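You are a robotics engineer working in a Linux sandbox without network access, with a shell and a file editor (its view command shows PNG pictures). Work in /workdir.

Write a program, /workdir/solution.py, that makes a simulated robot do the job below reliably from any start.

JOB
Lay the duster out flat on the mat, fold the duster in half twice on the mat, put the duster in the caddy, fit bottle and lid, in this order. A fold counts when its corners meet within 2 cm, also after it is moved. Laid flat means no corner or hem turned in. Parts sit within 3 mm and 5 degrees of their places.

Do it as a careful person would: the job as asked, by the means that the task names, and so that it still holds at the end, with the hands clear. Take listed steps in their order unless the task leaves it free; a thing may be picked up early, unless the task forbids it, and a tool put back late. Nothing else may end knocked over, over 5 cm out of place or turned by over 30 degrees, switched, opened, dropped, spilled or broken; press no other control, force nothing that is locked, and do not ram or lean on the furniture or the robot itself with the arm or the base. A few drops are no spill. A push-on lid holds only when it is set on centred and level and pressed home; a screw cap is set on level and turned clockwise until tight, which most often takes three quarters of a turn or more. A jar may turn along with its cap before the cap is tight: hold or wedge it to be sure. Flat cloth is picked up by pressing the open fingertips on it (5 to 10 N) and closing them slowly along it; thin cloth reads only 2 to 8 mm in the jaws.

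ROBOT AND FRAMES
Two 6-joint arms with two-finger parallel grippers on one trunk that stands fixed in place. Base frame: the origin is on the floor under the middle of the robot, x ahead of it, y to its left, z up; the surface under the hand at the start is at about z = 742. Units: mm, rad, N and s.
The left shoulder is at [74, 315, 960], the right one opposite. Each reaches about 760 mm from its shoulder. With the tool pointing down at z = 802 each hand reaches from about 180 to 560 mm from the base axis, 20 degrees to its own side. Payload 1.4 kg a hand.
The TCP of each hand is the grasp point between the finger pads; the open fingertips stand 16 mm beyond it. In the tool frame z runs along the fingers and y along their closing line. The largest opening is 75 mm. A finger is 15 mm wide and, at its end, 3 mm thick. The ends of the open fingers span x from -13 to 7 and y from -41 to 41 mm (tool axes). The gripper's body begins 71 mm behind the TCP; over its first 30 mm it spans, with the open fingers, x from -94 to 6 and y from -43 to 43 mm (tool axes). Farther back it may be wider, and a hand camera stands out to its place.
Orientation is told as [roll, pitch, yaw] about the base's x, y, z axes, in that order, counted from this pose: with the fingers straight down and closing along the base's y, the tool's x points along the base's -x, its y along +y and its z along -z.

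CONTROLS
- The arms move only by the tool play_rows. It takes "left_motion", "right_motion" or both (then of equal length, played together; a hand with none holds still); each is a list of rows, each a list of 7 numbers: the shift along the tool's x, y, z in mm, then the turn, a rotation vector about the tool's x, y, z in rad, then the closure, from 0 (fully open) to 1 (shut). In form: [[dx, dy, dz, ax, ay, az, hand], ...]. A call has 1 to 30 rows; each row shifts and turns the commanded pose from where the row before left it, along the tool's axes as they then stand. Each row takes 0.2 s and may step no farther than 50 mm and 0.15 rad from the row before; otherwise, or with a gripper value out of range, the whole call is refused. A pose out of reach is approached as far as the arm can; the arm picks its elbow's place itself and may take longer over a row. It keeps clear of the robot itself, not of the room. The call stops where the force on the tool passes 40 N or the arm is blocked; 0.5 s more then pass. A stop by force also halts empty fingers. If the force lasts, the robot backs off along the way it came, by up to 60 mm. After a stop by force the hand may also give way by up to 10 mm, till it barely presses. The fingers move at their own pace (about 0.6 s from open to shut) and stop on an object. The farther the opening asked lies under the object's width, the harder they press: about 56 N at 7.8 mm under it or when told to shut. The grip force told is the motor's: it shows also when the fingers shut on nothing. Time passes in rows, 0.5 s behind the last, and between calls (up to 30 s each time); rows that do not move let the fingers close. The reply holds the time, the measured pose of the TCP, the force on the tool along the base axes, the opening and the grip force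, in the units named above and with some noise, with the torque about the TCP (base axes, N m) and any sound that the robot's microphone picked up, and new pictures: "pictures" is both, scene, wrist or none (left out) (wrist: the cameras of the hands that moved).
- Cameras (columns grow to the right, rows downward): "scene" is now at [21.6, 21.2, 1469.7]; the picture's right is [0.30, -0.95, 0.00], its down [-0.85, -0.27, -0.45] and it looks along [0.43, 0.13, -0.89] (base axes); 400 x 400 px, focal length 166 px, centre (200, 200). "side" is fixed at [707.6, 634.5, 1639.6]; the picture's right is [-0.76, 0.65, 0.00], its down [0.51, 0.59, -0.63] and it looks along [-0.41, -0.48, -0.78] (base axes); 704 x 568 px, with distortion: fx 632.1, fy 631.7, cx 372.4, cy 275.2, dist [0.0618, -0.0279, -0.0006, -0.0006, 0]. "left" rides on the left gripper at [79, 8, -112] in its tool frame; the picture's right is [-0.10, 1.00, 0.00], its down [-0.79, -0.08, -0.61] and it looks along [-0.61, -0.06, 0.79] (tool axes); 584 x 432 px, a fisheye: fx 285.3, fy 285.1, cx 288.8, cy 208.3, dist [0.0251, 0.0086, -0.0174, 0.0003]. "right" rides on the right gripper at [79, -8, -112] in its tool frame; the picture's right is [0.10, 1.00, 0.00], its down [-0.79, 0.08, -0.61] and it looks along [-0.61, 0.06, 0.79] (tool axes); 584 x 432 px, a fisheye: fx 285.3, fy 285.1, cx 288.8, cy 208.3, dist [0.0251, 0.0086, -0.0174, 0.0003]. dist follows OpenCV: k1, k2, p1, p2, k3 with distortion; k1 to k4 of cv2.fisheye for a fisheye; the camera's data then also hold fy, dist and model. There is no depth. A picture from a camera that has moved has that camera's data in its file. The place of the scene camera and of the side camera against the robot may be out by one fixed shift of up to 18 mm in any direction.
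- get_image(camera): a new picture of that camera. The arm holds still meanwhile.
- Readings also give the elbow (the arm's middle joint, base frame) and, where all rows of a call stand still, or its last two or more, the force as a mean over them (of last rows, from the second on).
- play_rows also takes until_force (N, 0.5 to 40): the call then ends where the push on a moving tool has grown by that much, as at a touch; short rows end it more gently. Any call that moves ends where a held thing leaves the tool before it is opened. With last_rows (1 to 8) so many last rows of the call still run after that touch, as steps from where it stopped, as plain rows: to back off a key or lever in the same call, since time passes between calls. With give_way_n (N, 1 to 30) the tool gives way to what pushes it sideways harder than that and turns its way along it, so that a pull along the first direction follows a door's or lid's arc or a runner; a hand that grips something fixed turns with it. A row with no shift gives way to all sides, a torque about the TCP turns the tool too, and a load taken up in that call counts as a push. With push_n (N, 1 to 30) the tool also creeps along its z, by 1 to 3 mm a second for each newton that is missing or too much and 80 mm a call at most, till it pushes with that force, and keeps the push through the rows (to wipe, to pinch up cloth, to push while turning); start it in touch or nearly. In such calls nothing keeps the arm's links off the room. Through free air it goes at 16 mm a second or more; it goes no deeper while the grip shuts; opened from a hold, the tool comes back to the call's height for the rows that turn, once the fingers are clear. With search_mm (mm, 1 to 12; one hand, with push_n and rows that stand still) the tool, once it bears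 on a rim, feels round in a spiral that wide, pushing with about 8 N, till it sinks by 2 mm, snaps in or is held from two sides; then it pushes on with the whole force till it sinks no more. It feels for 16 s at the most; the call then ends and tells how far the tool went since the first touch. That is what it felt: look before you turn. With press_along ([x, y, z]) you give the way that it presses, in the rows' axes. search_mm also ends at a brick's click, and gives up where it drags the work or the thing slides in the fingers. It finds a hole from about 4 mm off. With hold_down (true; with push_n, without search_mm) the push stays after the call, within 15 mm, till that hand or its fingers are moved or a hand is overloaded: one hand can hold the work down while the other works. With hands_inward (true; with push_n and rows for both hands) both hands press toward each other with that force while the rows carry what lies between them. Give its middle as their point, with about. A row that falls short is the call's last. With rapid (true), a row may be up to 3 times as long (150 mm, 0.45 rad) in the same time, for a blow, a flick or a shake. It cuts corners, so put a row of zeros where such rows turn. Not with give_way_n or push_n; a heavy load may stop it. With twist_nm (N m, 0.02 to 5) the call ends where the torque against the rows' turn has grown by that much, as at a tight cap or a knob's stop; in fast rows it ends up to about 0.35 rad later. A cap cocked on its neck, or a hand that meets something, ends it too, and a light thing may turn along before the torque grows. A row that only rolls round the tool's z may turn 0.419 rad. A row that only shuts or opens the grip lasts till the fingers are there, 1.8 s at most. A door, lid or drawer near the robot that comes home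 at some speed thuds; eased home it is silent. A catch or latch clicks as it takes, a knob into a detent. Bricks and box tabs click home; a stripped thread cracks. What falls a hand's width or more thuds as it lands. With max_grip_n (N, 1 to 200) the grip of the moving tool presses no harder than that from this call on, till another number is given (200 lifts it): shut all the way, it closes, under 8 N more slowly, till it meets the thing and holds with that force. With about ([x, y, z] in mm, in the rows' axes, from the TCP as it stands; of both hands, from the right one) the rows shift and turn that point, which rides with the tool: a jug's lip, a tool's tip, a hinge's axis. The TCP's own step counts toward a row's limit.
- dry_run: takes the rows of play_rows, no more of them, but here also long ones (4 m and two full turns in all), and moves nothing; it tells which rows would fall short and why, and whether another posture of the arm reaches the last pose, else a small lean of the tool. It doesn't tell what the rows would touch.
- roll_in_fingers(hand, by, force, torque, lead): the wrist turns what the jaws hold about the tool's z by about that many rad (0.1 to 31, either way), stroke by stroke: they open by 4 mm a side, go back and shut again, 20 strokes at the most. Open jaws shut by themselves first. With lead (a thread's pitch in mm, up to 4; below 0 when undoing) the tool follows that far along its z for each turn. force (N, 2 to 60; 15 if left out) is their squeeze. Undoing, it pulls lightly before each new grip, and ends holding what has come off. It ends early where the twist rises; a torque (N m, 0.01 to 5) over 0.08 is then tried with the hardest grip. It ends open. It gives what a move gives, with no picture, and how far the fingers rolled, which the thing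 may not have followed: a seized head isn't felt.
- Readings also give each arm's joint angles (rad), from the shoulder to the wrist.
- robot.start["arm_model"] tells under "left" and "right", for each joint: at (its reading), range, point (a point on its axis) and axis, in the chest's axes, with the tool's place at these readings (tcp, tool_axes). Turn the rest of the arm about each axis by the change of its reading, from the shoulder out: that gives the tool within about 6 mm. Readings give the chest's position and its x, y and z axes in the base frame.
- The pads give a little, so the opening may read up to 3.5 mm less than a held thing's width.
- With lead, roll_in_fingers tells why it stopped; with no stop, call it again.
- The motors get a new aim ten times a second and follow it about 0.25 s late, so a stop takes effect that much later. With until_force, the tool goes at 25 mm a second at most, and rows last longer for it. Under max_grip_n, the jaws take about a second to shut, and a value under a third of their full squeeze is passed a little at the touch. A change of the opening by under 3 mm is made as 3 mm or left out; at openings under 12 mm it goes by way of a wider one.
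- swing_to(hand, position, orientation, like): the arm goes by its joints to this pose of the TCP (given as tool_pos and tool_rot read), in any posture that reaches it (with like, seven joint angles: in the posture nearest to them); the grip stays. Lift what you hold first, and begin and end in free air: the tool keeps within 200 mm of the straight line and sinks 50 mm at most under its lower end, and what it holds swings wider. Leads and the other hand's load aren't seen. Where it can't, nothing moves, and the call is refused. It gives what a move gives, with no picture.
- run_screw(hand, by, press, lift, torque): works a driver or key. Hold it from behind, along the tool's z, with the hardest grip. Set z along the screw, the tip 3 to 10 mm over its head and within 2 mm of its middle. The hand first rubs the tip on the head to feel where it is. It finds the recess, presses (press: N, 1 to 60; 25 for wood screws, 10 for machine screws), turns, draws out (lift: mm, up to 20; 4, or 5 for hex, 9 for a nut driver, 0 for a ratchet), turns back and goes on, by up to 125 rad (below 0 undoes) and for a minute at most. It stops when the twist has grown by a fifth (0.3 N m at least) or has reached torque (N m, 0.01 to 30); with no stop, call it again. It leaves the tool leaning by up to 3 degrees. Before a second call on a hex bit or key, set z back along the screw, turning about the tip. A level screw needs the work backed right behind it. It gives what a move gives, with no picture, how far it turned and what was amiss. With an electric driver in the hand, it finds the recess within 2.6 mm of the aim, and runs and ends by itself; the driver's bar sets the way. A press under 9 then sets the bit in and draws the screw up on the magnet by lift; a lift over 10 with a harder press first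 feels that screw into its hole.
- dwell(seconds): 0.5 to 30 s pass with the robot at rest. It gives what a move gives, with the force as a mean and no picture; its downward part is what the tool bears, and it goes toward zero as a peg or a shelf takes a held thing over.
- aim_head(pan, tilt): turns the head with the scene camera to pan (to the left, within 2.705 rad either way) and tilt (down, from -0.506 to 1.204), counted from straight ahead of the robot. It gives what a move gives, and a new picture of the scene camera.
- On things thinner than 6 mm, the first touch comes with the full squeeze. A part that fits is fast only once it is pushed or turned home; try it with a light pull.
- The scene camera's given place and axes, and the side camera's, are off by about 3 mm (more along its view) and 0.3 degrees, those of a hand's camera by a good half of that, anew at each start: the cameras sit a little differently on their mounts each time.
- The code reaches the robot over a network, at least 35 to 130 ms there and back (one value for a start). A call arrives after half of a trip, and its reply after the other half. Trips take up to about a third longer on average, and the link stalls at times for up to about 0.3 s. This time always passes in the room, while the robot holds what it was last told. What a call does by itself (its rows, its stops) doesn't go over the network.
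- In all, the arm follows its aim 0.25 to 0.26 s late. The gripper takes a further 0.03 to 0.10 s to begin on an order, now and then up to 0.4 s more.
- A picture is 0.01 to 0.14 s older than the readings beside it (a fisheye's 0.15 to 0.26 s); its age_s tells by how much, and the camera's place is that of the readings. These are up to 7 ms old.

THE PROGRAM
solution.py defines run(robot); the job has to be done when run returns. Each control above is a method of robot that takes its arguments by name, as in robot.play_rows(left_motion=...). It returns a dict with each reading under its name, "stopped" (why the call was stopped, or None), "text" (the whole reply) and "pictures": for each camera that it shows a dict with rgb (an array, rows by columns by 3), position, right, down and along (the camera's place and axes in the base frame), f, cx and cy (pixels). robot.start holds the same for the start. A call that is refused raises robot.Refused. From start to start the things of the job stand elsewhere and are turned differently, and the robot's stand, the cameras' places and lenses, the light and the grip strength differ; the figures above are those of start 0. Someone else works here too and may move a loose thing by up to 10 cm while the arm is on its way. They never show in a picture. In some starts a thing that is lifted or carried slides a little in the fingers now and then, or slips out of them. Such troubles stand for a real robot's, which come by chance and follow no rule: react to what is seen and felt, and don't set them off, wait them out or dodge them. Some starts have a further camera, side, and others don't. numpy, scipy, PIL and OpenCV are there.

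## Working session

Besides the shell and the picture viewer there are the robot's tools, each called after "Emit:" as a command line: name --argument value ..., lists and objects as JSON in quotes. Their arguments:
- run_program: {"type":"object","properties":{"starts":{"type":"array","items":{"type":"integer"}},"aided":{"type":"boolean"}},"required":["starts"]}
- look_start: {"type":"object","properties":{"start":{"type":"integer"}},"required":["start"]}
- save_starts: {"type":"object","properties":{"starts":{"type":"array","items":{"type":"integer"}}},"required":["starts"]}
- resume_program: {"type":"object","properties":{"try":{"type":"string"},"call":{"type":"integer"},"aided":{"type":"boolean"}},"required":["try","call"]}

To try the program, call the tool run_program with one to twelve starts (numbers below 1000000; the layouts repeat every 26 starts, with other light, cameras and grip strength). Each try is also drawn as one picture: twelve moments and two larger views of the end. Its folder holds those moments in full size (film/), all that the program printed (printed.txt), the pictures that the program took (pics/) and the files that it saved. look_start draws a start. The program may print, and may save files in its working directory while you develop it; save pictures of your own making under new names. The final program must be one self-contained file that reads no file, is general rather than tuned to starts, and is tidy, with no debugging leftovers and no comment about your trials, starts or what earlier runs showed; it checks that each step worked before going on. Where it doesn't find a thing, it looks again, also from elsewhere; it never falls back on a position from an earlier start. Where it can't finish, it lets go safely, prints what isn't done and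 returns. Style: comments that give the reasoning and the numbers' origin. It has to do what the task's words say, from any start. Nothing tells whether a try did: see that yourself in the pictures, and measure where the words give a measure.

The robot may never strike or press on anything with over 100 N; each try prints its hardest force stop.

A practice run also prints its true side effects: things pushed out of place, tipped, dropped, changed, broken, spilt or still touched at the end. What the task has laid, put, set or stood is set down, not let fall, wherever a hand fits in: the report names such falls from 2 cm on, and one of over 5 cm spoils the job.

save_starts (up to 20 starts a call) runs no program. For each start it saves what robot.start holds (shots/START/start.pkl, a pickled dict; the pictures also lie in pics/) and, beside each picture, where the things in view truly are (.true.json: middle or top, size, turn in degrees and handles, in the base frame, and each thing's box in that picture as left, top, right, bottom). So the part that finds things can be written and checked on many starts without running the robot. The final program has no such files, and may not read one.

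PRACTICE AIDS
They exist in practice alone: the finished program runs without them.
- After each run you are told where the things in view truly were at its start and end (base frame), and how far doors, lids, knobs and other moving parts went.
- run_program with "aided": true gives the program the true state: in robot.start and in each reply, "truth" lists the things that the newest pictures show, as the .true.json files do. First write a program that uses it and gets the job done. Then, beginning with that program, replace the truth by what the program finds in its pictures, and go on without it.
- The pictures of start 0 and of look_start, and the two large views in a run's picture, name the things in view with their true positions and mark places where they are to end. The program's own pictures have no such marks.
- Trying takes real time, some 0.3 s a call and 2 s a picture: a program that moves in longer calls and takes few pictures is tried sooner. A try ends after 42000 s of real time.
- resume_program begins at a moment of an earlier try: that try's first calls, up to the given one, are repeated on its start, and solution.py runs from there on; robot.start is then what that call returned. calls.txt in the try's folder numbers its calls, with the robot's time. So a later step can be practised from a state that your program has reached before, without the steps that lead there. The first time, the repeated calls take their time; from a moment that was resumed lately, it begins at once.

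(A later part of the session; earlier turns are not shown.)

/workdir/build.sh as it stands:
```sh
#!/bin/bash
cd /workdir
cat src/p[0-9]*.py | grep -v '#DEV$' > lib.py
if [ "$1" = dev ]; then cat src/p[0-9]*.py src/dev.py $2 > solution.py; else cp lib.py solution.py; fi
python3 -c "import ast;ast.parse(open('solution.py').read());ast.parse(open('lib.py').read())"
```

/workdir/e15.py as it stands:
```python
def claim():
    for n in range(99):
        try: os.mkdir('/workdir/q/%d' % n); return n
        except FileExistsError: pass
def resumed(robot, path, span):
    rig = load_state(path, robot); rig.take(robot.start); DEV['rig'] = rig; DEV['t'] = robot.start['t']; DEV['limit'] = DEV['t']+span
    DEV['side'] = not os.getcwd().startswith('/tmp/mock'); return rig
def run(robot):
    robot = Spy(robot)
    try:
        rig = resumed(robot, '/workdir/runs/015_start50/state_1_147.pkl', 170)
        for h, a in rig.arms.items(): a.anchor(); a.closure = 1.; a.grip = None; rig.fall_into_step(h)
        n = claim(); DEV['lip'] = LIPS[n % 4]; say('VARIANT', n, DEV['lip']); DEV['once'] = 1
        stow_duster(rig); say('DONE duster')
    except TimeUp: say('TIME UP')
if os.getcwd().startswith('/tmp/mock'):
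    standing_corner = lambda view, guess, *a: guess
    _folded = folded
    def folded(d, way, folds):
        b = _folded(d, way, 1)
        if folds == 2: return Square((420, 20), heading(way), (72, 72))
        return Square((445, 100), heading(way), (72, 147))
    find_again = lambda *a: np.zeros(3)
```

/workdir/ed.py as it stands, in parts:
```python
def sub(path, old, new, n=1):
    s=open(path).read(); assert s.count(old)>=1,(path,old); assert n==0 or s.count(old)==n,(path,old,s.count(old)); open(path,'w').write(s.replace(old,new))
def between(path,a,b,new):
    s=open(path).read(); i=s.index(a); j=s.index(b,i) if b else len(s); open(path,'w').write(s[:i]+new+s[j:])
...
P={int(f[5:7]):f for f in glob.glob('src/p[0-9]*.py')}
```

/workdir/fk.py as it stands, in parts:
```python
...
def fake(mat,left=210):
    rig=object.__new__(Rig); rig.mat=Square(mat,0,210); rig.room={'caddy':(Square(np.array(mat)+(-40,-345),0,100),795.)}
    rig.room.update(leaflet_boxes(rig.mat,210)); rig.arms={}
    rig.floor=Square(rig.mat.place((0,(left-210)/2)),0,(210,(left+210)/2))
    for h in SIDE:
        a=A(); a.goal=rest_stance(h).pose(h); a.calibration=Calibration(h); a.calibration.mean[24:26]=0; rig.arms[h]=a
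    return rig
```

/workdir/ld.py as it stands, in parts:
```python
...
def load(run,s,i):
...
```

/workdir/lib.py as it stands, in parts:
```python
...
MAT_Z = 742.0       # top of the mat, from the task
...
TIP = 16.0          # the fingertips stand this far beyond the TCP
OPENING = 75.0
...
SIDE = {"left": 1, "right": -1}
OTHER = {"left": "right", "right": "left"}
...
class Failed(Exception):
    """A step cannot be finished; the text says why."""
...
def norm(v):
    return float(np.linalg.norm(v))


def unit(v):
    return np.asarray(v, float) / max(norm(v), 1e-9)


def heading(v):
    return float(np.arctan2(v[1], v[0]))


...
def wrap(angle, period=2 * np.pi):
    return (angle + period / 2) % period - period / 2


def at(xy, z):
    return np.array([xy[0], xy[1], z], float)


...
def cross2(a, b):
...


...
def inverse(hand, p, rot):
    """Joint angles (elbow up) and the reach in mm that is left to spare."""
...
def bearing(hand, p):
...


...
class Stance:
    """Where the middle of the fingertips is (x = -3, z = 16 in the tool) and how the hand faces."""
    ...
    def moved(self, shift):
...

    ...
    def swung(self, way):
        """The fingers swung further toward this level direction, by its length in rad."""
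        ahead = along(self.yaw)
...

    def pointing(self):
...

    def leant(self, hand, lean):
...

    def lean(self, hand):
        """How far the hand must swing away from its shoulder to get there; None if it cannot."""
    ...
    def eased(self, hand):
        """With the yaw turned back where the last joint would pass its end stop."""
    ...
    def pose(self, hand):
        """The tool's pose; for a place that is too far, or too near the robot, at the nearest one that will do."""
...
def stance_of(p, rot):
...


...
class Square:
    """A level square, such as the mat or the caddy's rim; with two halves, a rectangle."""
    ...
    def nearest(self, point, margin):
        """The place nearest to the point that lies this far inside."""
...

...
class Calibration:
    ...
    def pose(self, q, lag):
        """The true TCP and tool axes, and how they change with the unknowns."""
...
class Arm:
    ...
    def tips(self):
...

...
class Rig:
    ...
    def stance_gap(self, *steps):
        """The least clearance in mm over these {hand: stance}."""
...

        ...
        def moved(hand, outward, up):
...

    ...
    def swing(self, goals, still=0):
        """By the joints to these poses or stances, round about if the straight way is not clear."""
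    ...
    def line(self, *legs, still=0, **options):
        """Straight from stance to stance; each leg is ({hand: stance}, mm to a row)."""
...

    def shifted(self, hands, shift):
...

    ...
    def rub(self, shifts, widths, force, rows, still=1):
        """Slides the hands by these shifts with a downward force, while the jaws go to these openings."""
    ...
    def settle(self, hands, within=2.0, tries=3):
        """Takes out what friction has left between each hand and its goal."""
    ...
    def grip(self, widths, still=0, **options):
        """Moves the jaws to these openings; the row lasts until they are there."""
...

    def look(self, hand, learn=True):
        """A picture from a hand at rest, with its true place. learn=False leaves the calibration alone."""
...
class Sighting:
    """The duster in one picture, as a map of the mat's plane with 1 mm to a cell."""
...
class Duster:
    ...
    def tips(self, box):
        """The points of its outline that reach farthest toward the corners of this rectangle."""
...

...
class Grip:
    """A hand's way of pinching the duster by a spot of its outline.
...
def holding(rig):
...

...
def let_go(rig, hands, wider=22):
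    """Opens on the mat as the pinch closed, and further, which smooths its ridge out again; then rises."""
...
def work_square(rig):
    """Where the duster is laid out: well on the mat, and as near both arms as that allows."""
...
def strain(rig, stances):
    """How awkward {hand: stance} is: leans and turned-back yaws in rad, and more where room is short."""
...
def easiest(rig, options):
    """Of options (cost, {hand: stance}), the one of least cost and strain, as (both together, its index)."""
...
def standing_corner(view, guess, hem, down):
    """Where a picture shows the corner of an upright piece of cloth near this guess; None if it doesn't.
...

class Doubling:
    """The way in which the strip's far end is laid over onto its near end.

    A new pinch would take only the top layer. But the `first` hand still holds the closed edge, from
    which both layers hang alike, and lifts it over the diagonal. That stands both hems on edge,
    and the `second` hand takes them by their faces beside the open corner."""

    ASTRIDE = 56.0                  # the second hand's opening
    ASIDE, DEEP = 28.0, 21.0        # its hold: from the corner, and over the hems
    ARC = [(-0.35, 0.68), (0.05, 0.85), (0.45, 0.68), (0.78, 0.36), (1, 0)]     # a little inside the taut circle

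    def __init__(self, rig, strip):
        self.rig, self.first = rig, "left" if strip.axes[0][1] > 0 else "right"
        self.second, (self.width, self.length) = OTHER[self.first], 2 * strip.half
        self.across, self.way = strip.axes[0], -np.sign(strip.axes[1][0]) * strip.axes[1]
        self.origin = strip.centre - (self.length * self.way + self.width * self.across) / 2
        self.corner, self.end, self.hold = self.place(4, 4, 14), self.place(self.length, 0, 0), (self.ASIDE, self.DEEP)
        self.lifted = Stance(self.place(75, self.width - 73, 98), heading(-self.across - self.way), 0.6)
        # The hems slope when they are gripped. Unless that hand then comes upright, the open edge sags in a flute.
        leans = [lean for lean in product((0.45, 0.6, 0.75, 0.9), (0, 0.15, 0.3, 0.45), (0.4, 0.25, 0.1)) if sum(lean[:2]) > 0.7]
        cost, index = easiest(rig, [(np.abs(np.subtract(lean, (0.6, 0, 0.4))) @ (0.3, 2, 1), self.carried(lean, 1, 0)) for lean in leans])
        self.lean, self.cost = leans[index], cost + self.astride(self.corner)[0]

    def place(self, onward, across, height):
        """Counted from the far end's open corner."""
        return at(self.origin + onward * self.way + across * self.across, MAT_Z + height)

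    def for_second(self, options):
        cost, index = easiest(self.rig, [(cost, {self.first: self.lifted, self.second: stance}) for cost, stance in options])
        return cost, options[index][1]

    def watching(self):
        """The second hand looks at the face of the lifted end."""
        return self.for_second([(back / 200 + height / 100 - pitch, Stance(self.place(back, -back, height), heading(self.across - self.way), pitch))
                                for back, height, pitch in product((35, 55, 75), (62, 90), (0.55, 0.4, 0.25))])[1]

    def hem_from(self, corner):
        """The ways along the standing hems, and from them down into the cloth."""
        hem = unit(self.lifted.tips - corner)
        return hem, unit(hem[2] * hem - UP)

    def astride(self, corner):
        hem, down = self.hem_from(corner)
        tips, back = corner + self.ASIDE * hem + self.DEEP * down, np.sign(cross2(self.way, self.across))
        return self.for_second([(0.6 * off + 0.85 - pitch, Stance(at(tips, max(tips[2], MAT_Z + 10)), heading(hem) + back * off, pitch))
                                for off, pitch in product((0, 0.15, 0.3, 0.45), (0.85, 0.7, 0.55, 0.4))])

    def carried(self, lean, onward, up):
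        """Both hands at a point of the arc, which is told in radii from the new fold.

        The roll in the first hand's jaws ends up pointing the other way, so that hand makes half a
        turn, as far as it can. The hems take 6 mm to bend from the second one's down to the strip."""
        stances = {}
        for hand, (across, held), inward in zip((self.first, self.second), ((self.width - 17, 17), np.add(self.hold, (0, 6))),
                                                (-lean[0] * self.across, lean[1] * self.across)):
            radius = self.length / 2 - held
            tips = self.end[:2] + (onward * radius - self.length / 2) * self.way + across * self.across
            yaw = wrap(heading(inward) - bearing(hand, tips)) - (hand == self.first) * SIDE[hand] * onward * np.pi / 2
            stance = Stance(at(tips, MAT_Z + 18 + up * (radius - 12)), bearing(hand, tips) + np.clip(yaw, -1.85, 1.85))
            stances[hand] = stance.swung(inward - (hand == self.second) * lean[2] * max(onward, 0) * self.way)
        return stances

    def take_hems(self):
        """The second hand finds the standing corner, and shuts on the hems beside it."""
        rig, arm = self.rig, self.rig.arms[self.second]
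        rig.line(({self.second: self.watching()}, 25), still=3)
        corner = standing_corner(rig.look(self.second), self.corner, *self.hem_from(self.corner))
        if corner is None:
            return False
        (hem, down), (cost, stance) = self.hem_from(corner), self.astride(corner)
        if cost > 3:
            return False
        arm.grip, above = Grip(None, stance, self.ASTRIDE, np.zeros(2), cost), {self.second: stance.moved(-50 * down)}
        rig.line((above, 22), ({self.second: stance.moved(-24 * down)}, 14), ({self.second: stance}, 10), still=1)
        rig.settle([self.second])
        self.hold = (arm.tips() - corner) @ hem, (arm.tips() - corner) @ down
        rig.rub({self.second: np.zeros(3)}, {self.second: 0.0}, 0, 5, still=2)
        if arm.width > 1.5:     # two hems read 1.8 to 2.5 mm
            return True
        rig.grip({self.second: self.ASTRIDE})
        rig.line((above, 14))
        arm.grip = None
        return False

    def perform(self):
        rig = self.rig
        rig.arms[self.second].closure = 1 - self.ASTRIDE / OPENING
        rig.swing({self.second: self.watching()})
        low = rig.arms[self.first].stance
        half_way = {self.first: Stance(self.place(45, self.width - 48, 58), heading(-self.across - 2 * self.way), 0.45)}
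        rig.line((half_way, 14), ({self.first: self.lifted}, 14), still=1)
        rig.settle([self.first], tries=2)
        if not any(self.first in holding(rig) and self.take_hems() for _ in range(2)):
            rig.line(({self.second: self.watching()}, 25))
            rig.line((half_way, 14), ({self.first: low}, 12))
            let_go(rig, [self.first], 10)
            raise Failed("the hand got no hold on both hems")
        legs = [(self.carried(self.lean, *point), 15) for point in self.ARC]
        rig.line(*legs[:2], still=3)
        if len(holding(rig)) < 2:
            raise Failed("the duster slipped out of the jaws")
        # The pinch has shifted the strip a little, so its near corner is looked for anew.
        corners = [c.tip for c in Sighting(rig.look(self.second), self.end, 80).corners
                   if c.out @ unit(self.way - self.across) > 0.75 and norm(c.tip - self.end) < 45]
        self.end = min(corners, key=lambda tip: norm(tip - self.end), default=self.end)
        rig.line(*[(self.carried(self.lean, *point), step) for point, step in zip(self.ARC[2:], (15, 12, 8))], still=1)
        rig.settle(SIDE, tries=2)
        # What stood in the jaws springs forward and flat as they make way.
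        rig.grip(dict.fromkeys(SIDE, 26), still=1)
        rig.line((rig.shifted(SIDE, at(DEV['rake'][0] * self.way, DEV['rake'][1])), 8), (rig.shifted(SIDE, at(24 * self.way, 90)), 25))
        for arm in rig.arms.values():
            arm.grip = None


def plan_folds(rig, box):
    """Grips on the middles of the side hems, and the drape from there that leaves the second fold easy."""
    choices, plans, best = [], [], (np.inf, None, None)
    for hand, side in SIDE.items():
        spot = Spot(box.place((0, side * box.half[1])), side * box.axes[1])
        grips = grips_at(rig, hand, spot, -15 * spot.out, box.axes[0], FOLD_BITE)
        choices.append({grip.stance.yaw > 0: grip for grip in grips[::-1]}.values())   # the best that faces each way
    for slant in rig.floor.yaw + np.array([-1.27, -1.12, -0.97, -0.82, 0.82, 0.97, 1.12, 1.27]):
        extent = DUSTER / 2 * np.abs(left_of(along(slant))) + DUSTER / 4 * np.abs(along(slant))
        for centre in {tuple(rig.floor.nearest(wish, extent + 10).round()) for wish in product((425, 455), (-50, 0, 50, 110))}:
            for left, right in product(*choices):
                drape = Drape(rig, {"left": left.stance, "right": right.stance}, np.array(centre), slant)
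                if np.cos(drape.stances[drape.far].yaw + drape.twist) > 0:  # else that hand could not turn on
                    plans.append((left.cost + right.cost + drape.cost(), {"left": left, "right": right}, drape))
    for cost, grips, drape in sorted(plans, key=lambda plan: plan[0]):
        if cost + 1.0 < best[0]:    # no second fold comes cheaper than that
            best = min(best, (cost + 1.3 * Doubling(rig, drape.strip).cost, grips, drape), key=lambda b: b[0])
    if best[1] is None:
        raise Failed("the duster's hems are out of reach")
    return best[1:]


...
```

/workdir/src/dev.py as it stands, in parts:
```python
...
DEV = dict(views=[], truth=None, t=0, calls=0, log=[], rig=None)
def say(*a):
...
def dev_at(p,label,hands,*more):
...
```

View /workdir/v/b.png

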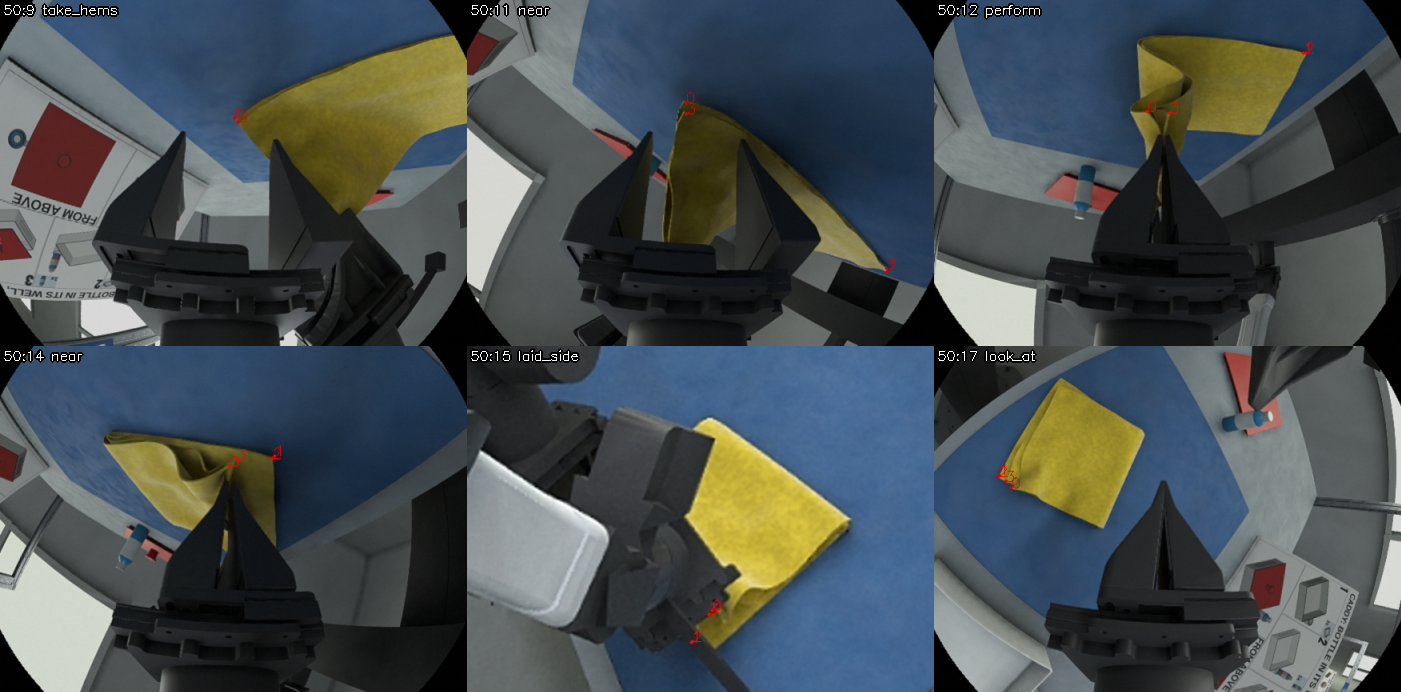

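View /workdir/v/a.png

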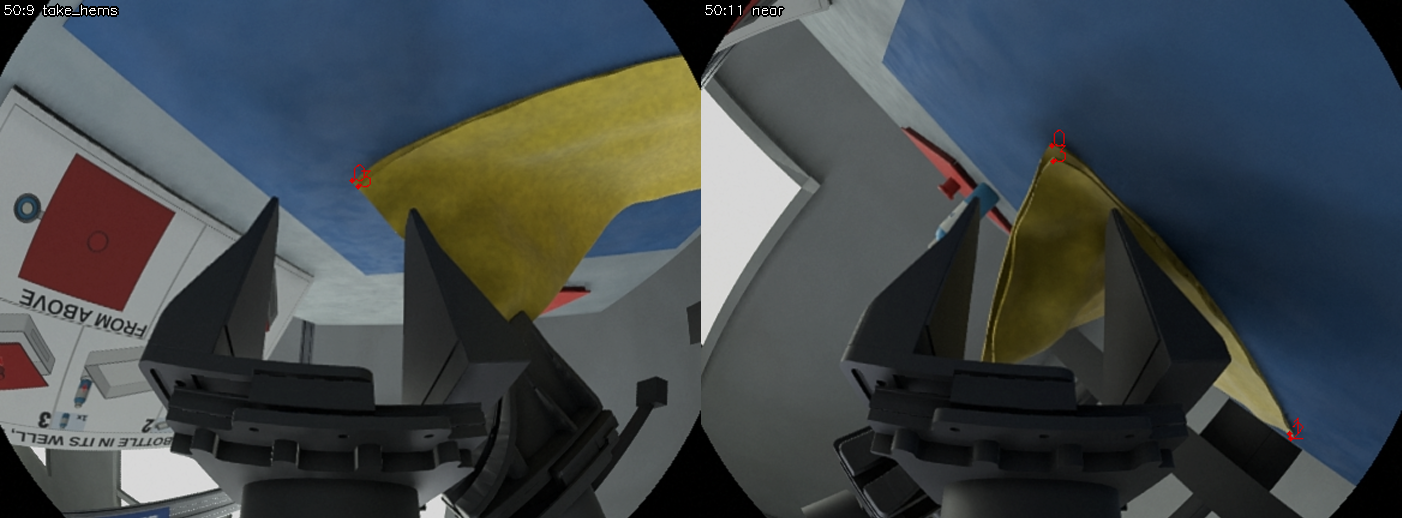

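```bash
cd /workdir && tail -n +150 runs/034_start50/calls.txt | head -22 | cut -c1-260; echo; head -5 runs/034_start50/calls.txt | cut -c1-300; wc -l runs/034_start50/calls.txt; cat src/p01_geometry.py | sed -n 60,263p
```

```text
150 316.3 s play_rows
151 316.3 s get_image
152 316.5 s get_image
153 321.3 s play_rows
154 325.3 s play_rows
155 326.3 s play_rows
156 327.3 s play_rows
157 328.7 s play_rows
158 328.8 s get_image
159 329.0 s get_image
160 334.2 s play_rows
161 335.2 s play_rows
162 336.2 s play_rows
163 337.2 s play_rows
164 337.3 s get_image
165 339.3 s play_rows
166 344.2 s play_rows
167 344.2 s get_image
168 344.5 s get_image
169 350.0 s play_rows
170 351.0 s play_rows
171 352.0 s play_rows

1 2.7 s play_rows
2 3.8 s aim_head
3 9.5 s play_rows
4 9.6 s get_image
5 9.8 s get_image
205 runs/034_start50/calls.txt


def left_of(v):
    return np.array([-v[1], v[0]])


def wrap(angle, period=2 * np.pi):
    return (angle + period / 2) % period - period / 2


def at(xy, z):
    return np.array([xy[0], xy[1], z], float)


def ramp(value, bad, good):
    """0 at `bad` and beyond, 1 at `good` and beyond."""
    return np.clip((value - bad) / (good - bad), 0, 1)


def cross2(a, b):
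    return a[..., 0] * b[..., 1] - a[..., 1] * b[..., 0]


def arm_base(hand):
    """Where the first joint's upright axis passes the shoulder's height."""
    return np.array([60.0, 300.0 * SIDE[hand], 960.0])


def forward(hand, q):
    """TCP, tool axes, and a point and the axis of each joint.

    The link lengths are the distances between the axes in arm_model."""
    s = SIDE[hand]
    links = [((0, 0, 0), (0, 0, -s), q[0]),
             ((20, 0, 0), (0, 1, 0), q[1]),
             ((0, 0, 264), (0, 1, 0), q[2] - np.pi / 2),
             ((245, 0, 60), (0, 1, 0), q[3]),
             ((74, 0, 0), (0, 0, s), q[4] - np.pi / 2),
             ((0, 0, 0), (-s, 0, 0), q[5])]
    p, rot, points, axes = arm_base(hand), np.eye(3), [], []
    for offset, axis, angle in links:
        p = p + rot @ offset
        points.append(p)
        axes.append(rot @ axis)
        rot = rot @ turn(np.multiply(axis, angle))
    tool = rot @ np.array([[0, 0, 1], [0, 1, 0], [-1, 0, 0]])
    return p + rot @ (166.3, 0, -44), tool, np.array(points), np.array(axes)


def inverse(hand, p, rot):
    """Joint angles (elbow up) and the reach in mm that is left to spare."""
    s = SIDE[hand]
    wrist = p - 44 * rot[:, 0] - 166.3 * rot[:, 2] - arm_base(hand)
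    azimuth = heading(wrist)
    out = at(along(azimuth), 0)
    across = np.array([-out[1], out[0], 0.0])
    z = rot[:, 2]
    pitch = np.arctan2(-z[2], z @ out)
    r = np.hypot(*wrist[:2]) - 20 - 74 * np.cos(pitch)
    h = wrist[2] + 74 * np.sin(pitch)
    upper, fore, span = 264.0, np.hypot(245, 60), np.hypot(r, h)
    bend = np.arccos(np.clip((span**2 - upper**2 - fore**2) / (2 * upper * fore), -1, 1))
    shoulder = np.arctan2(r, h) - np.arctan2(fore * np.sin(bend), upper + fore * np.cos(bend))
    elbow = bend + np.arctan2(60, 245)
    x0 = -np.sin(pitch) * out - np.cos(pitch) * UP
    y0 = np.array([z[1] * x0[2] - z[2] * x0[1], z[2] * x0[0] - z[0] * x0[2], z[0] * x0[1] - z[1] * x0[0]])
    roll = np.arctan2(rot[:, 0] @ y0, rot[:, 0] @ x0)
    q = [-s * azimuth, shoulder, elbow, pitch - shoulder - elbow + np.pi / 2,
         np.pi / 2 + s * np.arcsin(np.clip(z @ across, -1, 1)), -s * roll]
    return np.array(q), upper + fore - span


def reaches(hand, p, rot, spare=14.0, margin=0.07):
    """The margins cover the few mm and degrees by which the true arm differs."""
    q, left = inverse(hand, p, rot)
    return left >= spare and np.all(q >= JOINT_MIN + margin) and np.all(q <= JOINT_MAX - margin)


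# Balls that cover a hand, as x, y, z in the tool's axes and radius: from the task's
# figures for the fingers, body and camera, and the pictures for the rest.
HAND_BALLS = np.array([(-8, 0, -22, 24), (-24, 0, -55, 38), (-44, 0, -88, 52), (-44, 52, -80, 26),
                       (-44, -52, -80, 26), (-44, 0, -135, 40), (35, 0, -118, 22), (84, 0, -116, 24)], float)
FINGER_BALLS = np.array([(-3, 30, 0, 22), (-3, -30, 0, 22), (-25, 44, -45, 26), (-25, -44, -45, 26)], float)   # open


def balls(hand, q):
    """Balls that cover the hand, wrist and arm at these joint angles: x, y, z, radius."""
    p, rot, points, axes = forward(hand, q)
    shoulder, elbow, wrist, last = points[1:5]
    arm = [last, last + 62 * SIDE[hand] * axes[4]] + [*np.linspace(wrist, elbow, 5), (shoulder + elbow) / 2, shoulder]
    radii = [44, 44, 52, 62, 64, 64, 62, 44, 44]    # the forearm is cranked, so it needs larger ones
    return np.vstack([np.c_[p + HAND_BALLS[:, :3] @ rot.T, HAND_BALLS[:, 3]], np.c_[arm, radii]])


def gap(a, b):
    """The least distance between two sets of balls."""
    return float((np.linalg.norm(a[:, None, :3] - b[:, :3], axis=2) - a[:, None, 3] - b[:, 3]).min())


def body_gap(hand, q):
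    """How clear an arm keeps of its own shoulder and of the beam that carries it.

    The robot cuts a move short of these; the sizes are fitted to where dry_run says so."""
    p, rot = forward(hand, q)[:2]
    shape = np.vstack([np.c_[p + FINGER_BALLS[:, :3] @ rot.T, FINGER_BALLS[:, 3]], balls(hand, q)])
    beam = np.hypot(np.maximum(shape[:, 0] - 175, 0), np.maximum(shape[:, 2] - 870, 0)) - shape[:, 3]
    return min(beam[:-1].min(), gap(shape[:12], shape[-2:]) - 22)


def bearing(hand, p):
    return heading(np.asarray(p)[:2] - arm_base(hand)[:2])


def facing(yaw, pitch=0.0, roll=0.0):
    """Fingers down, closing across the heading `yaw`, then swung forward by `pitch` and to the left by `roll`.

    The hand's camera is at the back and looks along that heading."""
    return turn(yaw * UP) @ turn([0, -pitch, 0]) @ turn([roll, 0, 0]) @ FINGERS_DOWN


class Stance:
    """Where the middle of the fingertips is (x = -3, z = 16 in the tool) and how the hand faces."""

    def __init__(self, tips, yaw, pitch=0.0, roll=0.0):
        self.tips, self.yaw, self.pitch, self.roll = np.array(tips, float), float(yaw), float(pitch), float(roll)

    def moved(self, shift):
        return Stance(self.tips + shift, self.yaw, self.pitch, self.roll)

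    def raised_to(self, z):
        return self.moved((z - self.tips[2]) * UP)

    def swung(self, way):
        """The fingers swung further toward this level direction, by its length in rad."""
        ahead = along(self.yaw)
        return Stance(self.tips, self.yaw, self.pitch + way @ ahead, self.roll + way @ left_of(ahead))

    def pointing(self):
        return facing(self.yaw, self.pitch, self.roll)[:, 2]

    def leant(self, hand, lean):
        rot = turn(at(lean * along(bearing(hand, self.tips) - np.pi / 2), 0)) @ facing(self.yaw, self.pitch, self.roll)
        return self.tips - rot @ (-3, 0, TIP), rot

    def lean(self, hand):
        """How far the hand must swing away from its shoulder to get there; None if it cannot."""
        for high in np.arange(0, 1.75, 0.1):
            if reaches(hand, *self.leant(hand, high)):
                low = max(high - 0.1, 0)
                for _ in range(5 if high else 0):
                    middle = (low + high) / 2
                    low, high = (low, middle) if reaches(hand, *self.leant(hand, middle)) else (middle, high)
                return high
        return None

    def eased(self, hand):
        """With the yaw turned back where the last joint would pass its end stop."""
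        stance = self.moved(0)
        for _ in range(4):
            last = inverse(hand, *stance.leant(hand, 0))[0][5]
            if abs(last) <= 1.905:
                break
            stance.yaw -= SIDE[hand] * (last - np.clip(last, -1.9, 1.9))
        return stance

    def pose(self, hand):
        """The tool's pose; for a place that is too far, or too near the robot, at the nearest one that will do."""
        stance = self
        for _ in range(20):
            stance = stance.eased(hand)
            lean = stance.lean(hand)
            if lean is None:
                shift = 15 * unit(at(arm_base(hand) + (250, 0, 0) - stance.tips, 0))
            else:
                pose = stance.leant(hand, lean)
                lacking = -body_gap(hand, inverse(hand, *pose)[0]) if stance.tips[0] < 380 else 0
                if lacking <= 0:
                    return pose
                shift = (lacking + 1, 0, 0)
            stance = stance.moved(shift)
        raise Failed("the %s hand cannot get there" % hand)


def backed(pose, distance):
    return pose[0] - distance * pose[1][:, 2], pose[1]


def stance_of(p, rot):
    yaw, back, roll = Rotation.from_matrix(rot @ FINGERS_DOWN).as_euler("ZYX")
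    return Stance(p + rot @ (-3, 0, TIP), yaw, -back, roll)


def poses_of(stances):
    return {hand: stance.pose(hand) for hand, stance in stances.items()}


def angles_of(poses):
    return {hand: inverse(hand, *pose)[0] for hand, pose in poses.items()}


def wrist_yaw(hand, tips, yaw, most=1.8):
    """The yaw nearest to `yaw` that the last joint allows at this place."""
    home = bearing(hand, tips)
    return home + float(np.clip(wrap(yaw - home), -most, most))
```

```bash
cd /workdir && cat > t49.py <<'E'
from ld import *
import lib as L
for run in ('033','034'):
  for i in (9,11):
    v=load(run,50,i); p,rot=v.tool; s=L.stance_of(p,rot); q,sp=L.inverse('right',p,rot)
    print(run,i,'cam',v.p.round(),'tips',s.tips.round(),'ypr',np.round([s.yaw,s.pitch,s.roll],2),'q',q.round(2),'spare',round(sp))
print(L.JOINT_MIN,L.JOINT_MAX)
E
python3 t49.py; cat runs/034_start50/printed.txt | head; sed -n 1,30p src/p01_geometry.py; grep -n "lifted\|astride\|AT" runs/034_start50/dev.txt | cut -c1-200 | head
```

```text
033 9 cam [ 530. -152.  873.] tips [588. -28. 808.] ypr [ 1.08  0.56 -0.01] q [ 0.41  1.14  0.74  0.8   1.24 -0.59] spare 16
033 11 cam [646. -94. 809.] tips [578.  34. 764.] ypr [ 2.54  0.59 -0.61] q [ 0.41  1.28  0.75  0.76  0.81 -1.79] spare 17
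034 9 cam [ 530. -153.  873.] tips [589. -29. 807.] ypr [ 1.09  0.56 -0.01] q [ 0.41  1.14  0.76  0.79  1.24 -0.6 ] spare 17
034 11 cam [659. -85. 792.] tips [578.  41. 767.] ypr [ 2.81  0.61 -0.87] q [ 0.37  1.29  0.83  0.63  0.61 -1.94] spare 22
[-2.5  -1.45  0.6  -1.49  0.1  -2.  ] [2.5  2.   2.95 1.49 3.04 2.  ]
import re
from itertools import product

import cv2
import numpy as np
from scipy import ndimage
from scipy.optimize import least_squares, lsq_linear
from scipy.spatial.transform import Rotation

# ----------------------------------------------------------------------------
# Geometry and kinematics (mm, rad)
# ----------------------------------------------------------------------------

MAT_Z = 742.0       # top of the mat, from the task
TABLE_Z = 740.0     # the mat is 2 mm thick
MAT_HALF = 210.0    # the mat is 420 mm square
TIP = 16.0          # the fingertips stand this far beyond the TCP
OPENING = 75.0
UP = np.array([0.0, 0.0, 1.0])
FINGERS_DOWN = np.diag([-1.0, 1.0, -1.0])   # tool axes at roll = pitch = yaw = 0
SIDE = {"left": 1, "right": -1}
OTHER = {"left": "right", "right": "left"}

# Joint ranges of robot.start["arm_model"] (its third joint is locked and left
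# out), less a margin for the friction lead that is added to every command.
JOINT_MIN = np.array([-2.50, -1.45, 0.60, -1.49, 0.10, -2.00])   # the elbow is straight at 0.24
JOINT_MAX = np.array([2.50, 2.00, 2.95, 1.49, 3.04, 2.00])


class Failed(Exception):
8:[5 274s] STATE 0_5
15:[14 295s] lifted [2.1, 2.4]
25:[26 316s] STATE 1_26
27:[27 321s] AT before moving [0, 3] [[-1, 5, 2], [0, 5, 5]] static [[297, 4, 1], [298, 0, 4]] A [[22, 136, 9]] B [[38, -37, 65]] w 2.10 55.60
29:[33 329s] view 10 lifted_side   [[609, 20, 754], [326, -67, 743], [326, -71, 746], [605, 21, 759]] 0.40
30:[33 329s] AT lifted moving [0, 3] [[1, 4, 12], [5, 6, 17]] static [[297, 4, 1], [298, 0, 4]] A [[75, 75, 98]] B [[34, -37, 66]] w 2.10 55.60 [[3, 3, 15]]
33:[38 337s] AT astride moving [0, 3] [[2, 23, 4], [7, 23, 8]] static [[296, 4, 1], [297, 0, 4]] A [[74, 74, 100]] B [[24, 33, 25]] w 2.10 55.60 [34.3 14.7] 0.85
36:[42 344s] AT top moving [0, 3] [[110, 66, 14], [150, 9, 110]] static [[295, 2, 1], [295, -1, 4]] A [[157, 133, 117]] B [[155, 32, 109]] w 2.10 1.40 1 [[295, 2, 2]]
40:[47 352s] AT laid moving [0, 3] [[257, 15, 16], [265, 13, 19]] static [[295, 2, 1], [295, -1, 4]] A [[278, 134, 18]] B [[274, 36, 18]] w 2.10 1.40
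43:[52 366s] AT after moving [0, 3] [[269, 17, 19], [288, 14, 9]] static [[294, 3, 1], [296, 2, 5]] A [[244, 205, 147]] B [[180, 44, 172]] w 0.00 0.00
```

```bash
cd /workdir && cat fk.py t44.py; cat ed.py; cat > t50.py <<'E'
import json,glob
for s in range(26):
    T=json.load(open(glob.glob('shots/%d/pics/*scene.true.json'%s)[0]))
    T=T if isinstance(T,list) else T.get('things',T)
    m=[t for t in T if t['name']=='mat' and 'top' in t]
    print(s,m[0]['top'][:2] if m else None,m[0].get('yaw') if m else None,end='; ')
E
python3 t50.py
```

```text
import numpy as np
G={'__name__':'sol'}; exec(compile(open('/workdir/solution.py').read(),'solution.py','exec'),G); globals().update({k:v for k,v in G.items() if k!='__name__'})
G['say']=lambda *a:None
class A: pass
def fake(mat,left=210):
    rig=object.__new__(Rig); rig.mat=Square(mat,0,210); rig.room={'caddy':(Square(np.array(mat)+(-40,-345),0,100),795.)}
    rig.room.update(leaflet_boxes(rig.mat,210)); rig.arms={}
    rig.floor=Square(rig.mat.place((0,(left-210)/2)),0,(210,(left+210)/2))
    for h in SIDE:
        a=A(); a.goal=rest_stance(h).pose(h); a.calibration=Calibration(h); a.calibration.mean[24:26]=0; rig.arms[h]=a
    return rig
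from fk import *
import time
for mat in [(380,-50),(380,150),(450,50),(530,-50),(530,150),(480,100),(420,0)]:
    rig=fake(mat); t=time.time()
    g,d=plan_folds(rig,Square(work_square(rig).centre,0,(147.,147.)))
    p=Doubling(rig,Square(d.centre,heading(d.way),(72,147.5)))
    print(mat,'%.1fs'%(time.time()-t),[(h,x.stance.tips[:2].round(),round(x.stance.yaw,1),round(x.stance.pitch,1)) for h,x in g.items()],'c',d.centre,'way',d.way.round(1),'twist %.2f run %d cost %.2f'%(d.twist,d.run,d.cost()),'| dbl %.2f'%p.cost,p.lean,'yawoff %.2f'%wrap(p.carried(p.lean,1,0)[p.first].yaw-heading(p.way)),p.first,'astride %.2f'%p.astride(p.corner)[0],'watch %.2f'%strain(rig,{p.first:p.lifted,p.second:p.watching()}))
def sub(path, old, new, n=1):
    s=open(path).read(); assert s.count(old)>=1,(path,old); assert n==0 or s.count(old)==n,(path,old,s.count(old)); open(path,'w').write(s.replace(old,new))
def between(path,a,b,new):
    s=open(path).read(); i=s.index(a); j=s.index(b,i) if b else len(s); open(path,'w').write(s[:i]+new+s[j:])
import glob
P={int(f[5:7]):f for f in glob.glob('src/p[0-9]*.py')}
0 [380.0, 100.0] -90.0; 1 [480.0, 100.0] -90.0; 2 [480.0, 100.0] -90.0; 3 [380.0, -50.0] -90.0; 4 [430.0, 0.0] -90.0; 5 [380.0, 150.0] -90.0; 6 [480.0, 50.0] -90.0; 7 [380.0, 100.0] -90.0; 8 [430.0, 50.0] -90.0; 9 [530.0, 150.0] -90.0; 10 [480.0, 100.0] -90.0; 11 [530.0, 100.0] -90.0; 12 [480.0, 150.0] -90.0; 13 [480.0, 0.0] -90.0; 14 [430.0, 0.0] -90.0; 15 [480.0, 100.0] -90.0; 16 [480.0, 0.0] -90.0; 17 [480.0, 100.0] -90.0; 18 [480.0, 0.0] -90.0; 19 [380.0, -50.0] -90.0; 20 [430.0, 100.0] -90.0; 21 [430.0, 150.0] -90.0; 22 [430.0, -50.0] -90.0; 23 [480.0, 50.0] -90.0; 24 [480.0, 50.0] -90.0; 25 [380.0, 0.0] -90.0; 
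```

```bash
cd /workdir && cp -r src old/src_034 && cat > t51.py <<'E'
from ed import *
f=P[9]
between(f,'class Doubling:','def plan_folds','''class Doubling:
    """The way in which the strip's far end is laid over onto its near end.

    A new pinch would take only the top layer. But the `first` hand still holds the closed edge, from
    which both layers hang alike, and lifts it over the diagonal. That stands both hems on edge,
    and the `second` hand takes them by their faces beside the open corner."""

    ASTRIDE = 48.0                  # the second hand's opening
    DEEP = 20.0                     # how far it reaches over the hems
    TILT = 0.3                      # the lifted end leans toward the robot, as a hand must at that distance
    TWO_HEMS = 1.55                 # they read 1.8 to 2.5 mm in the jaws, one alone 1.4 at most
    ARC = [(-0.35, 0.68), (0.05, 0.85), (0.45, 0.68), (0.78, 0.36), (1, 0)]     # a little inside the taut circle

    def __init__(self, rig, strip):
        self.rig, self.first = rig, "left" if strip.axes[0][1] > 0 else "right"
        self.second, (self.width, self.length) = OTHER[self.first], 2 * strip.half
        self.across, self.way = strip.axes[0], -np.sign(strip.axes[1][0]) * strip.axes[1]
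        self.origin = strip.centre - (self.length * self.way + self.width * self.across) / 2
        self.corner, self.end, self.hold = self.place(10, 4, 20), self.place(self.length, 0, 0), (30, self.DEEP)
        self.diagonal = unit(self.way + self.across)
        self.lifted = Stance(self.place(95, self.width - 93, 102), heading(-self.diagonal), 0.6)
        cost, stance = self.astride(self.corner)
        # The hems slope when they are gripped. Unless that hand then brings them level, the open edge sags in a flute.
        level = np.arcsin(stance.pointing() @ self.hem_from(self.corner)[0])
        leans = [lean for lean in product((0.45, 0.6, 0.75, 0.9), (0, 0.15, 0.3, 0.45), (0.7, 0.55, 0.4, 0.25, 0.1)) if sum(lean[:2]) > 0.7]
        more, index = easiest(rig, [(np.abs(np.subtract(lean, (0.6, level, 0.7))) @ (0.3, 2, 1), self.carried(lean, 1, 0)) for lean in leans])
        self.lean, self.cost = leans[index], cost + more

    def place(self, onward, across, height):
        """Counted from the far end's open corner."""
        return at(self.origin + onward * self.way + across * self.across, MAT_Z + height)

    def for_second(self, options):
        cost, index = easiest(self.rig, [(cost, {self.first: self.lifted, self.second: stance}) for cost, stance in options])
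        return cost, options[index][1]

    def watching(self):
        """The second hand looks at the face of the lifted end."""
        return self.for_second([(back / 200 + height / 100 - pitch, Stance(self.place(back, -back, height), heading(self.across - self.way), pitch))
                                for back, height, pitch in product((45, 65, 85), (70, 95), (0.55, 0.4, 0.25))])[1]

    def hem_from(self, corner):
        """The ways along the standing hems, and from them down into the cloth."""
        hem, diagonal = unit(self.lifted.tips - corner), at(self.diagonal, 0)
        return hem, unit(diagonal - hem * (hem @ diagonal))

    def astride(self, corner):
        """The second hand about the hems, as (cost, stance): as near the corner as its lower finger allows."""
        (hem, down), options, back = self.hem_from(corner), [], np.sign(cross2(self.way, self.across))
        for off, pitch in product((0, 0.2, 0.4), (0.85, 0.7, 0.55, 0.4)):
            stance = Stance(corner + 30 * hem + self.DEEP * down, heading(self.diagonal) + back * off, pitch, back * self.TILT).eased(self.second)
            rot = stance.leant(self.second, stance.lean(self.second) or 0)[1]
            askew = np.arccos(min(abs(rot[:, 1] @ np.cross(hem, down)), 1))
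            stance = stance_of(stance.tips - rot @ (-3, 0, TIP), rot)
            lacking = MAT_Z + 11 + abs(rot[2, 1]) * self.ASTRIDE / 2 - stance.tips[2]
            options.append((1.5 * askew + 2 * abs(rot[:, 2] @ hem - 0.1), stance.moved(max(lacking, 0) * hem / hem[2])))
        return self.for_second(options)

    def carried(self, lean, onward, up):
        """Both hands at a point of the arc, which is told in radii from the new fold.

        The roll in the first hand's jaws ends up pointing the other way, so that hand makes half a turn, as far as it can."""
        stances = {}
        for hand, (across, held), inward in zip((self.first, self.second), ((self.width - 17, 15), self.hold),
                                                (-lean[0] * self.across, lean[1] * self.across)):
            radius = self.length / 2 - held
            tips = self.end[:2] + (onward * radius - self.length / 2) * self.way + across * self.across
            yaw = wrap(heading(inward if hand == self.first else self.across) - bearing(hand, tips)) - (hand == self.first) * SIDE[hand] * onward * np.pi / 2
            stance = Stance(at(tips, MAT_Z + 18 + up * (radius - 12)), bearing(hand, tips) + np.clip(yaw, -1.85, 1.85))
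            stances[hand] = stance.swung(inward - (hand == self.second) * lean[2] * max(onward, 0) * self.way)
        return stances

    def take_hems(self, deeper):
        """The second hand finds the standing corner, and shuts on the hems beside it."""
        rig, arm = self.rig, self.rig.arms[self.second]
        rig.line(({self.second: self.watching()}, 25), still=3)
        corner = standing_corner(rig.look(self.second), self.corner, *self.hem_from(self.corner))
        dev_at(self, 'lifted', [], corner) #DEV
        if corner is None:
            return False
        (hem, down), (cost, stance) = self.hem_from(corner), self.astride(corner)
        if cost > 4:
            return False
        stance = stance.moved(deeper * (hem + down))
        arm.grip, above = Grip(None, stance, self.ASTRIDE, np.zeros(2), cost), {self.second: stance.moved(-58 * down)}
        rig.line((above, 22), still=1)
        rig.line(({self.second: stance.moved(-24 * down)}, 14), ({self.second: stance}, 10), still=1)
        rig.settle([self.second])
        self.hold = (arm.tips() - corner) @ hem, (arm.tips() - corner) @ down
        dev_at(self, 'astride', [self.second], np.array(self.hold), 'err', (arm.tips() - stance.tips).round().tolist(), 'cost', float(cost), 'level', float(arm.pose()[1][:, 2] @ hem), 'askew', float(np.arccos(abs(arm.pose()[1][:, 1] @ np.cross(hem, down))))) #DEV
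        rig.rub({self.second: np.zeros(3)}, {self.second: 0.0}, 0, 5, still=2)
        dev_at(self, 'shut', []) #DEV
        if arm.width > self.TWO_HEMS:
            return True
        rig.grip({self.second: self.ASTRIDE})
        rig.line((above, 14))
        arm.grip = None
        return False

    def perform(self):
        rig = self.rig
        say('doubling', self.first, 'cost', float(self.cost), 'lean', self.lean, 'origin', self.origin, 'way', self.way * 100) #DEV
        rig.arms[self.second].closure = 1 - self.ASTRIDE / OPENING
        rig.swing({self.second: self.watching()})
        dev_at(self, 'before', []) #DEV
        low = rig.arms[self.first].stance
        half_way = {self.first: Stance(self.place(45, self.width - 48, 60), heading(-self.across - 2 * self.way), 0.45)}
        rig.line((half_way, 14), ({self.first: self.lifted}, 14), still=1)
        rig.settle([self.first], tries=2)
        if not any(self.first in holding(rig) and self.take_hems(deeper) for deeper in (0, 5)):
            rig.line(({self.second: self.watching()}, 25))
            rig.line((half_way, 14), ({self.first: low}, 12))
            let_go(rig, [self.first], 10)
            raise Failed("the hand got no hold on both hems")
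        legs = [(self.carried(self.lean, *point), 15) for point in self.ARC]
        rig.line(*legs[:2], still=3)
        if len(holding(rig)) < 2:
            raise Failed("the duster slipped out of the jaws")
        # The pinch has shifted the strip a little, so its near corner is looked for anew.
        corners = [c.tip for c in Sighting(rig.look(self.second), self.end, 80).corners
                   if c.out @ unit(self.way - self.across) > 0.75 and norm(c.tip - self.end) < 45]
        self.end = min(corners, key=lambda tip: norm(tip - self.end), default=self.end)
        dev_at(self, 'top', [], len(corners), self.end) #DEV
        rig.line(*[(self.carried(self.lean, *point), step) for point, step in zip(self.ARC[2:], (15, 12, 8))], still=1)
        rig.settle(SIDE, tries=2)
        dev_at(self, 'laid', [self.second]) #DEV
        # What stood in the jaws springs forward and flat as they make way.
        rig.grip(dict.fromkeys(SIDE, 26), still=1)
        rig.line((rig.shifted(SIDE, at(28 * self.way, 8)), 8), (rig.shifted(SIDE, at(24 * self.way, 90)), 25))
        for arm in rig.arms.values():
            arm.grip = None


''')
sub(f,"for wish in product((425, 455), (-50, 0, 50, 110))}","for wish in product((425, 445), (-110, -50, 0, 50, 110))}")
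sub(f,"rig.floor.nearest(wish, extent + 10)","rig.floor.nearest(wish, extent - 5)")
E
python3 t51.py && ./build.sh dev e15.py && cat > t44.py <<'E'
from fk import *
import time
for mat in [(380,-50),(380,100),(380,150),(430,0),(430,150),(480,0),(480,50),(480,100),(480,150),(530,100),(530,150)]:
    rig=fake(mat); t=time.time()
    g,d=plan_folds(rig,Square(work_square(rig).centre,0,(147.,147.)))
    p=Doubling(rig,Square(d.centre,heading(d.way),(72,147.5)))
    c,s=p.astride(p.corner); hem,down=p.hem_from(p.corner); rot=s.pose(p.second)[1]
    print(mat,'%.1fs'%(time.time()-t),p.first,'c',d.centre,'slant %.2f run %d cost %.2f'%(d.slant,d.run,d.cost()),'| dbl %.2f'%p.cost,p.lean,'astride %.2f'%c,'aside %d level %.2f askew %.2f roll %.2f'%((s.tips-p.corner)@hem,rot[:,2]@hem,np.arccos(abs(rot[:,1]@np.cross(hem,down))),rot[2,1]),'gap %d'%rig.stance_gap({p.first:p.lifted,p.second:s}),'watch %.2f'%strain(rig,{p.first:p.lifted,p.second:p.watching()}))
E
python3 t44.py
```

```text
(380, -50) 22.1s right c [432. -50.] slant 1.27 run 160 cost 1.47 | dbl 3.22 (0.75, 0.15, 0.55) astride 1.81 aside 30 level -0.23 askew 0.45 roll 0.40 gap 2 watch 0.00
(380, 100) 16.6s left c [432.  50.] slant -1.27 run 160 cost 1.46 | dbl 3.22 (0.75, 0.15, 0.55) astride 1.81 aside 30 level -0.23 askew 0.45 roll -0.40 gap 2 watch 0.00
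(380, 150) 10.7s left c [432.  50.] slant -1.27 run 160 cost 1.44 | dbl 3.22 (0.75, 0.15, 0.55) astride 1.81 aside 30 level -0.23 askew 0.45 roll -0.40 gap 2 watch 0.00
(430, 0) 13.6s right c [445. -50.] slant 1.27 run 240 cost 1.00 | dbl 1.94 (0.75, 0.15, 0.7) astride 1.23 aside 30 level -0.12 askew 0.51 roll 0.51 gap 12 watch 0.00
(430, 150) 5.8s left c [445.  49.] slant -1.27 run 160 cost 1.53 | dbl 1.94 (0.75, 0.15, 0.7) astride 1.22 aside 30 level -0.12 askew 0.51 roll -0.51 gap 13 watch 0.00
(480, 0) 12.5s left c [445.  50.] slant -1.27 run 240 cost 1.00 | dbl 1.90 (0.75, 0.15, 0.7) astride 1.19 aside 30 level -0.12 askew 0.51 roll -0.51 gap 16 watch 0.00
(480, 50) 10.6s left c [445.  50.] slant -1.27 run 240 cost 1.00 | dbl 1.90 (0.75, 0.15, 0.7) astride 1.19 aside 30 level -0.12 askew 0.51 roll -0.51 gap 16 watch 0.00
(480, 100) 9.7s left c [445. 110.] slant -1.27 run 240 cost 1.29 | dbl 1.90 (0.6, 0.3, 0.7) astride 1.16 aside 31 level -0.07 askew 0.54 roll -0.65 gap 15 watch 0.06
(480, 150) 7.9s left c [445. 110.] slant -1.27 run 200 cost 1.52 | dbl 1.90 (0.6, 0.3, 0.7) astride 1.16 aside 31 level -0.07 askew 0.54 roll -0.65 gap 15 watch 0.06
(530, 100) 2.6s left c [478. 110.] slant -1.27 run 240 cost 1.48 | dbl 1.59 (0.9, 0, 0.7) astride 1.35 aside 36 level -0.07 askew 0.67 roll -0.78 gap 18 watch 0.18
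(530, 150) 1.3s left c [478.  50.] slant -1.27 run 160 cost 1.76 | dbl 1.73 (0.9, 0, 0.7) astride 1.36 aside 30 level -0.14 askew 0.59 roll -0.62 gap 15 watch 0.08
```

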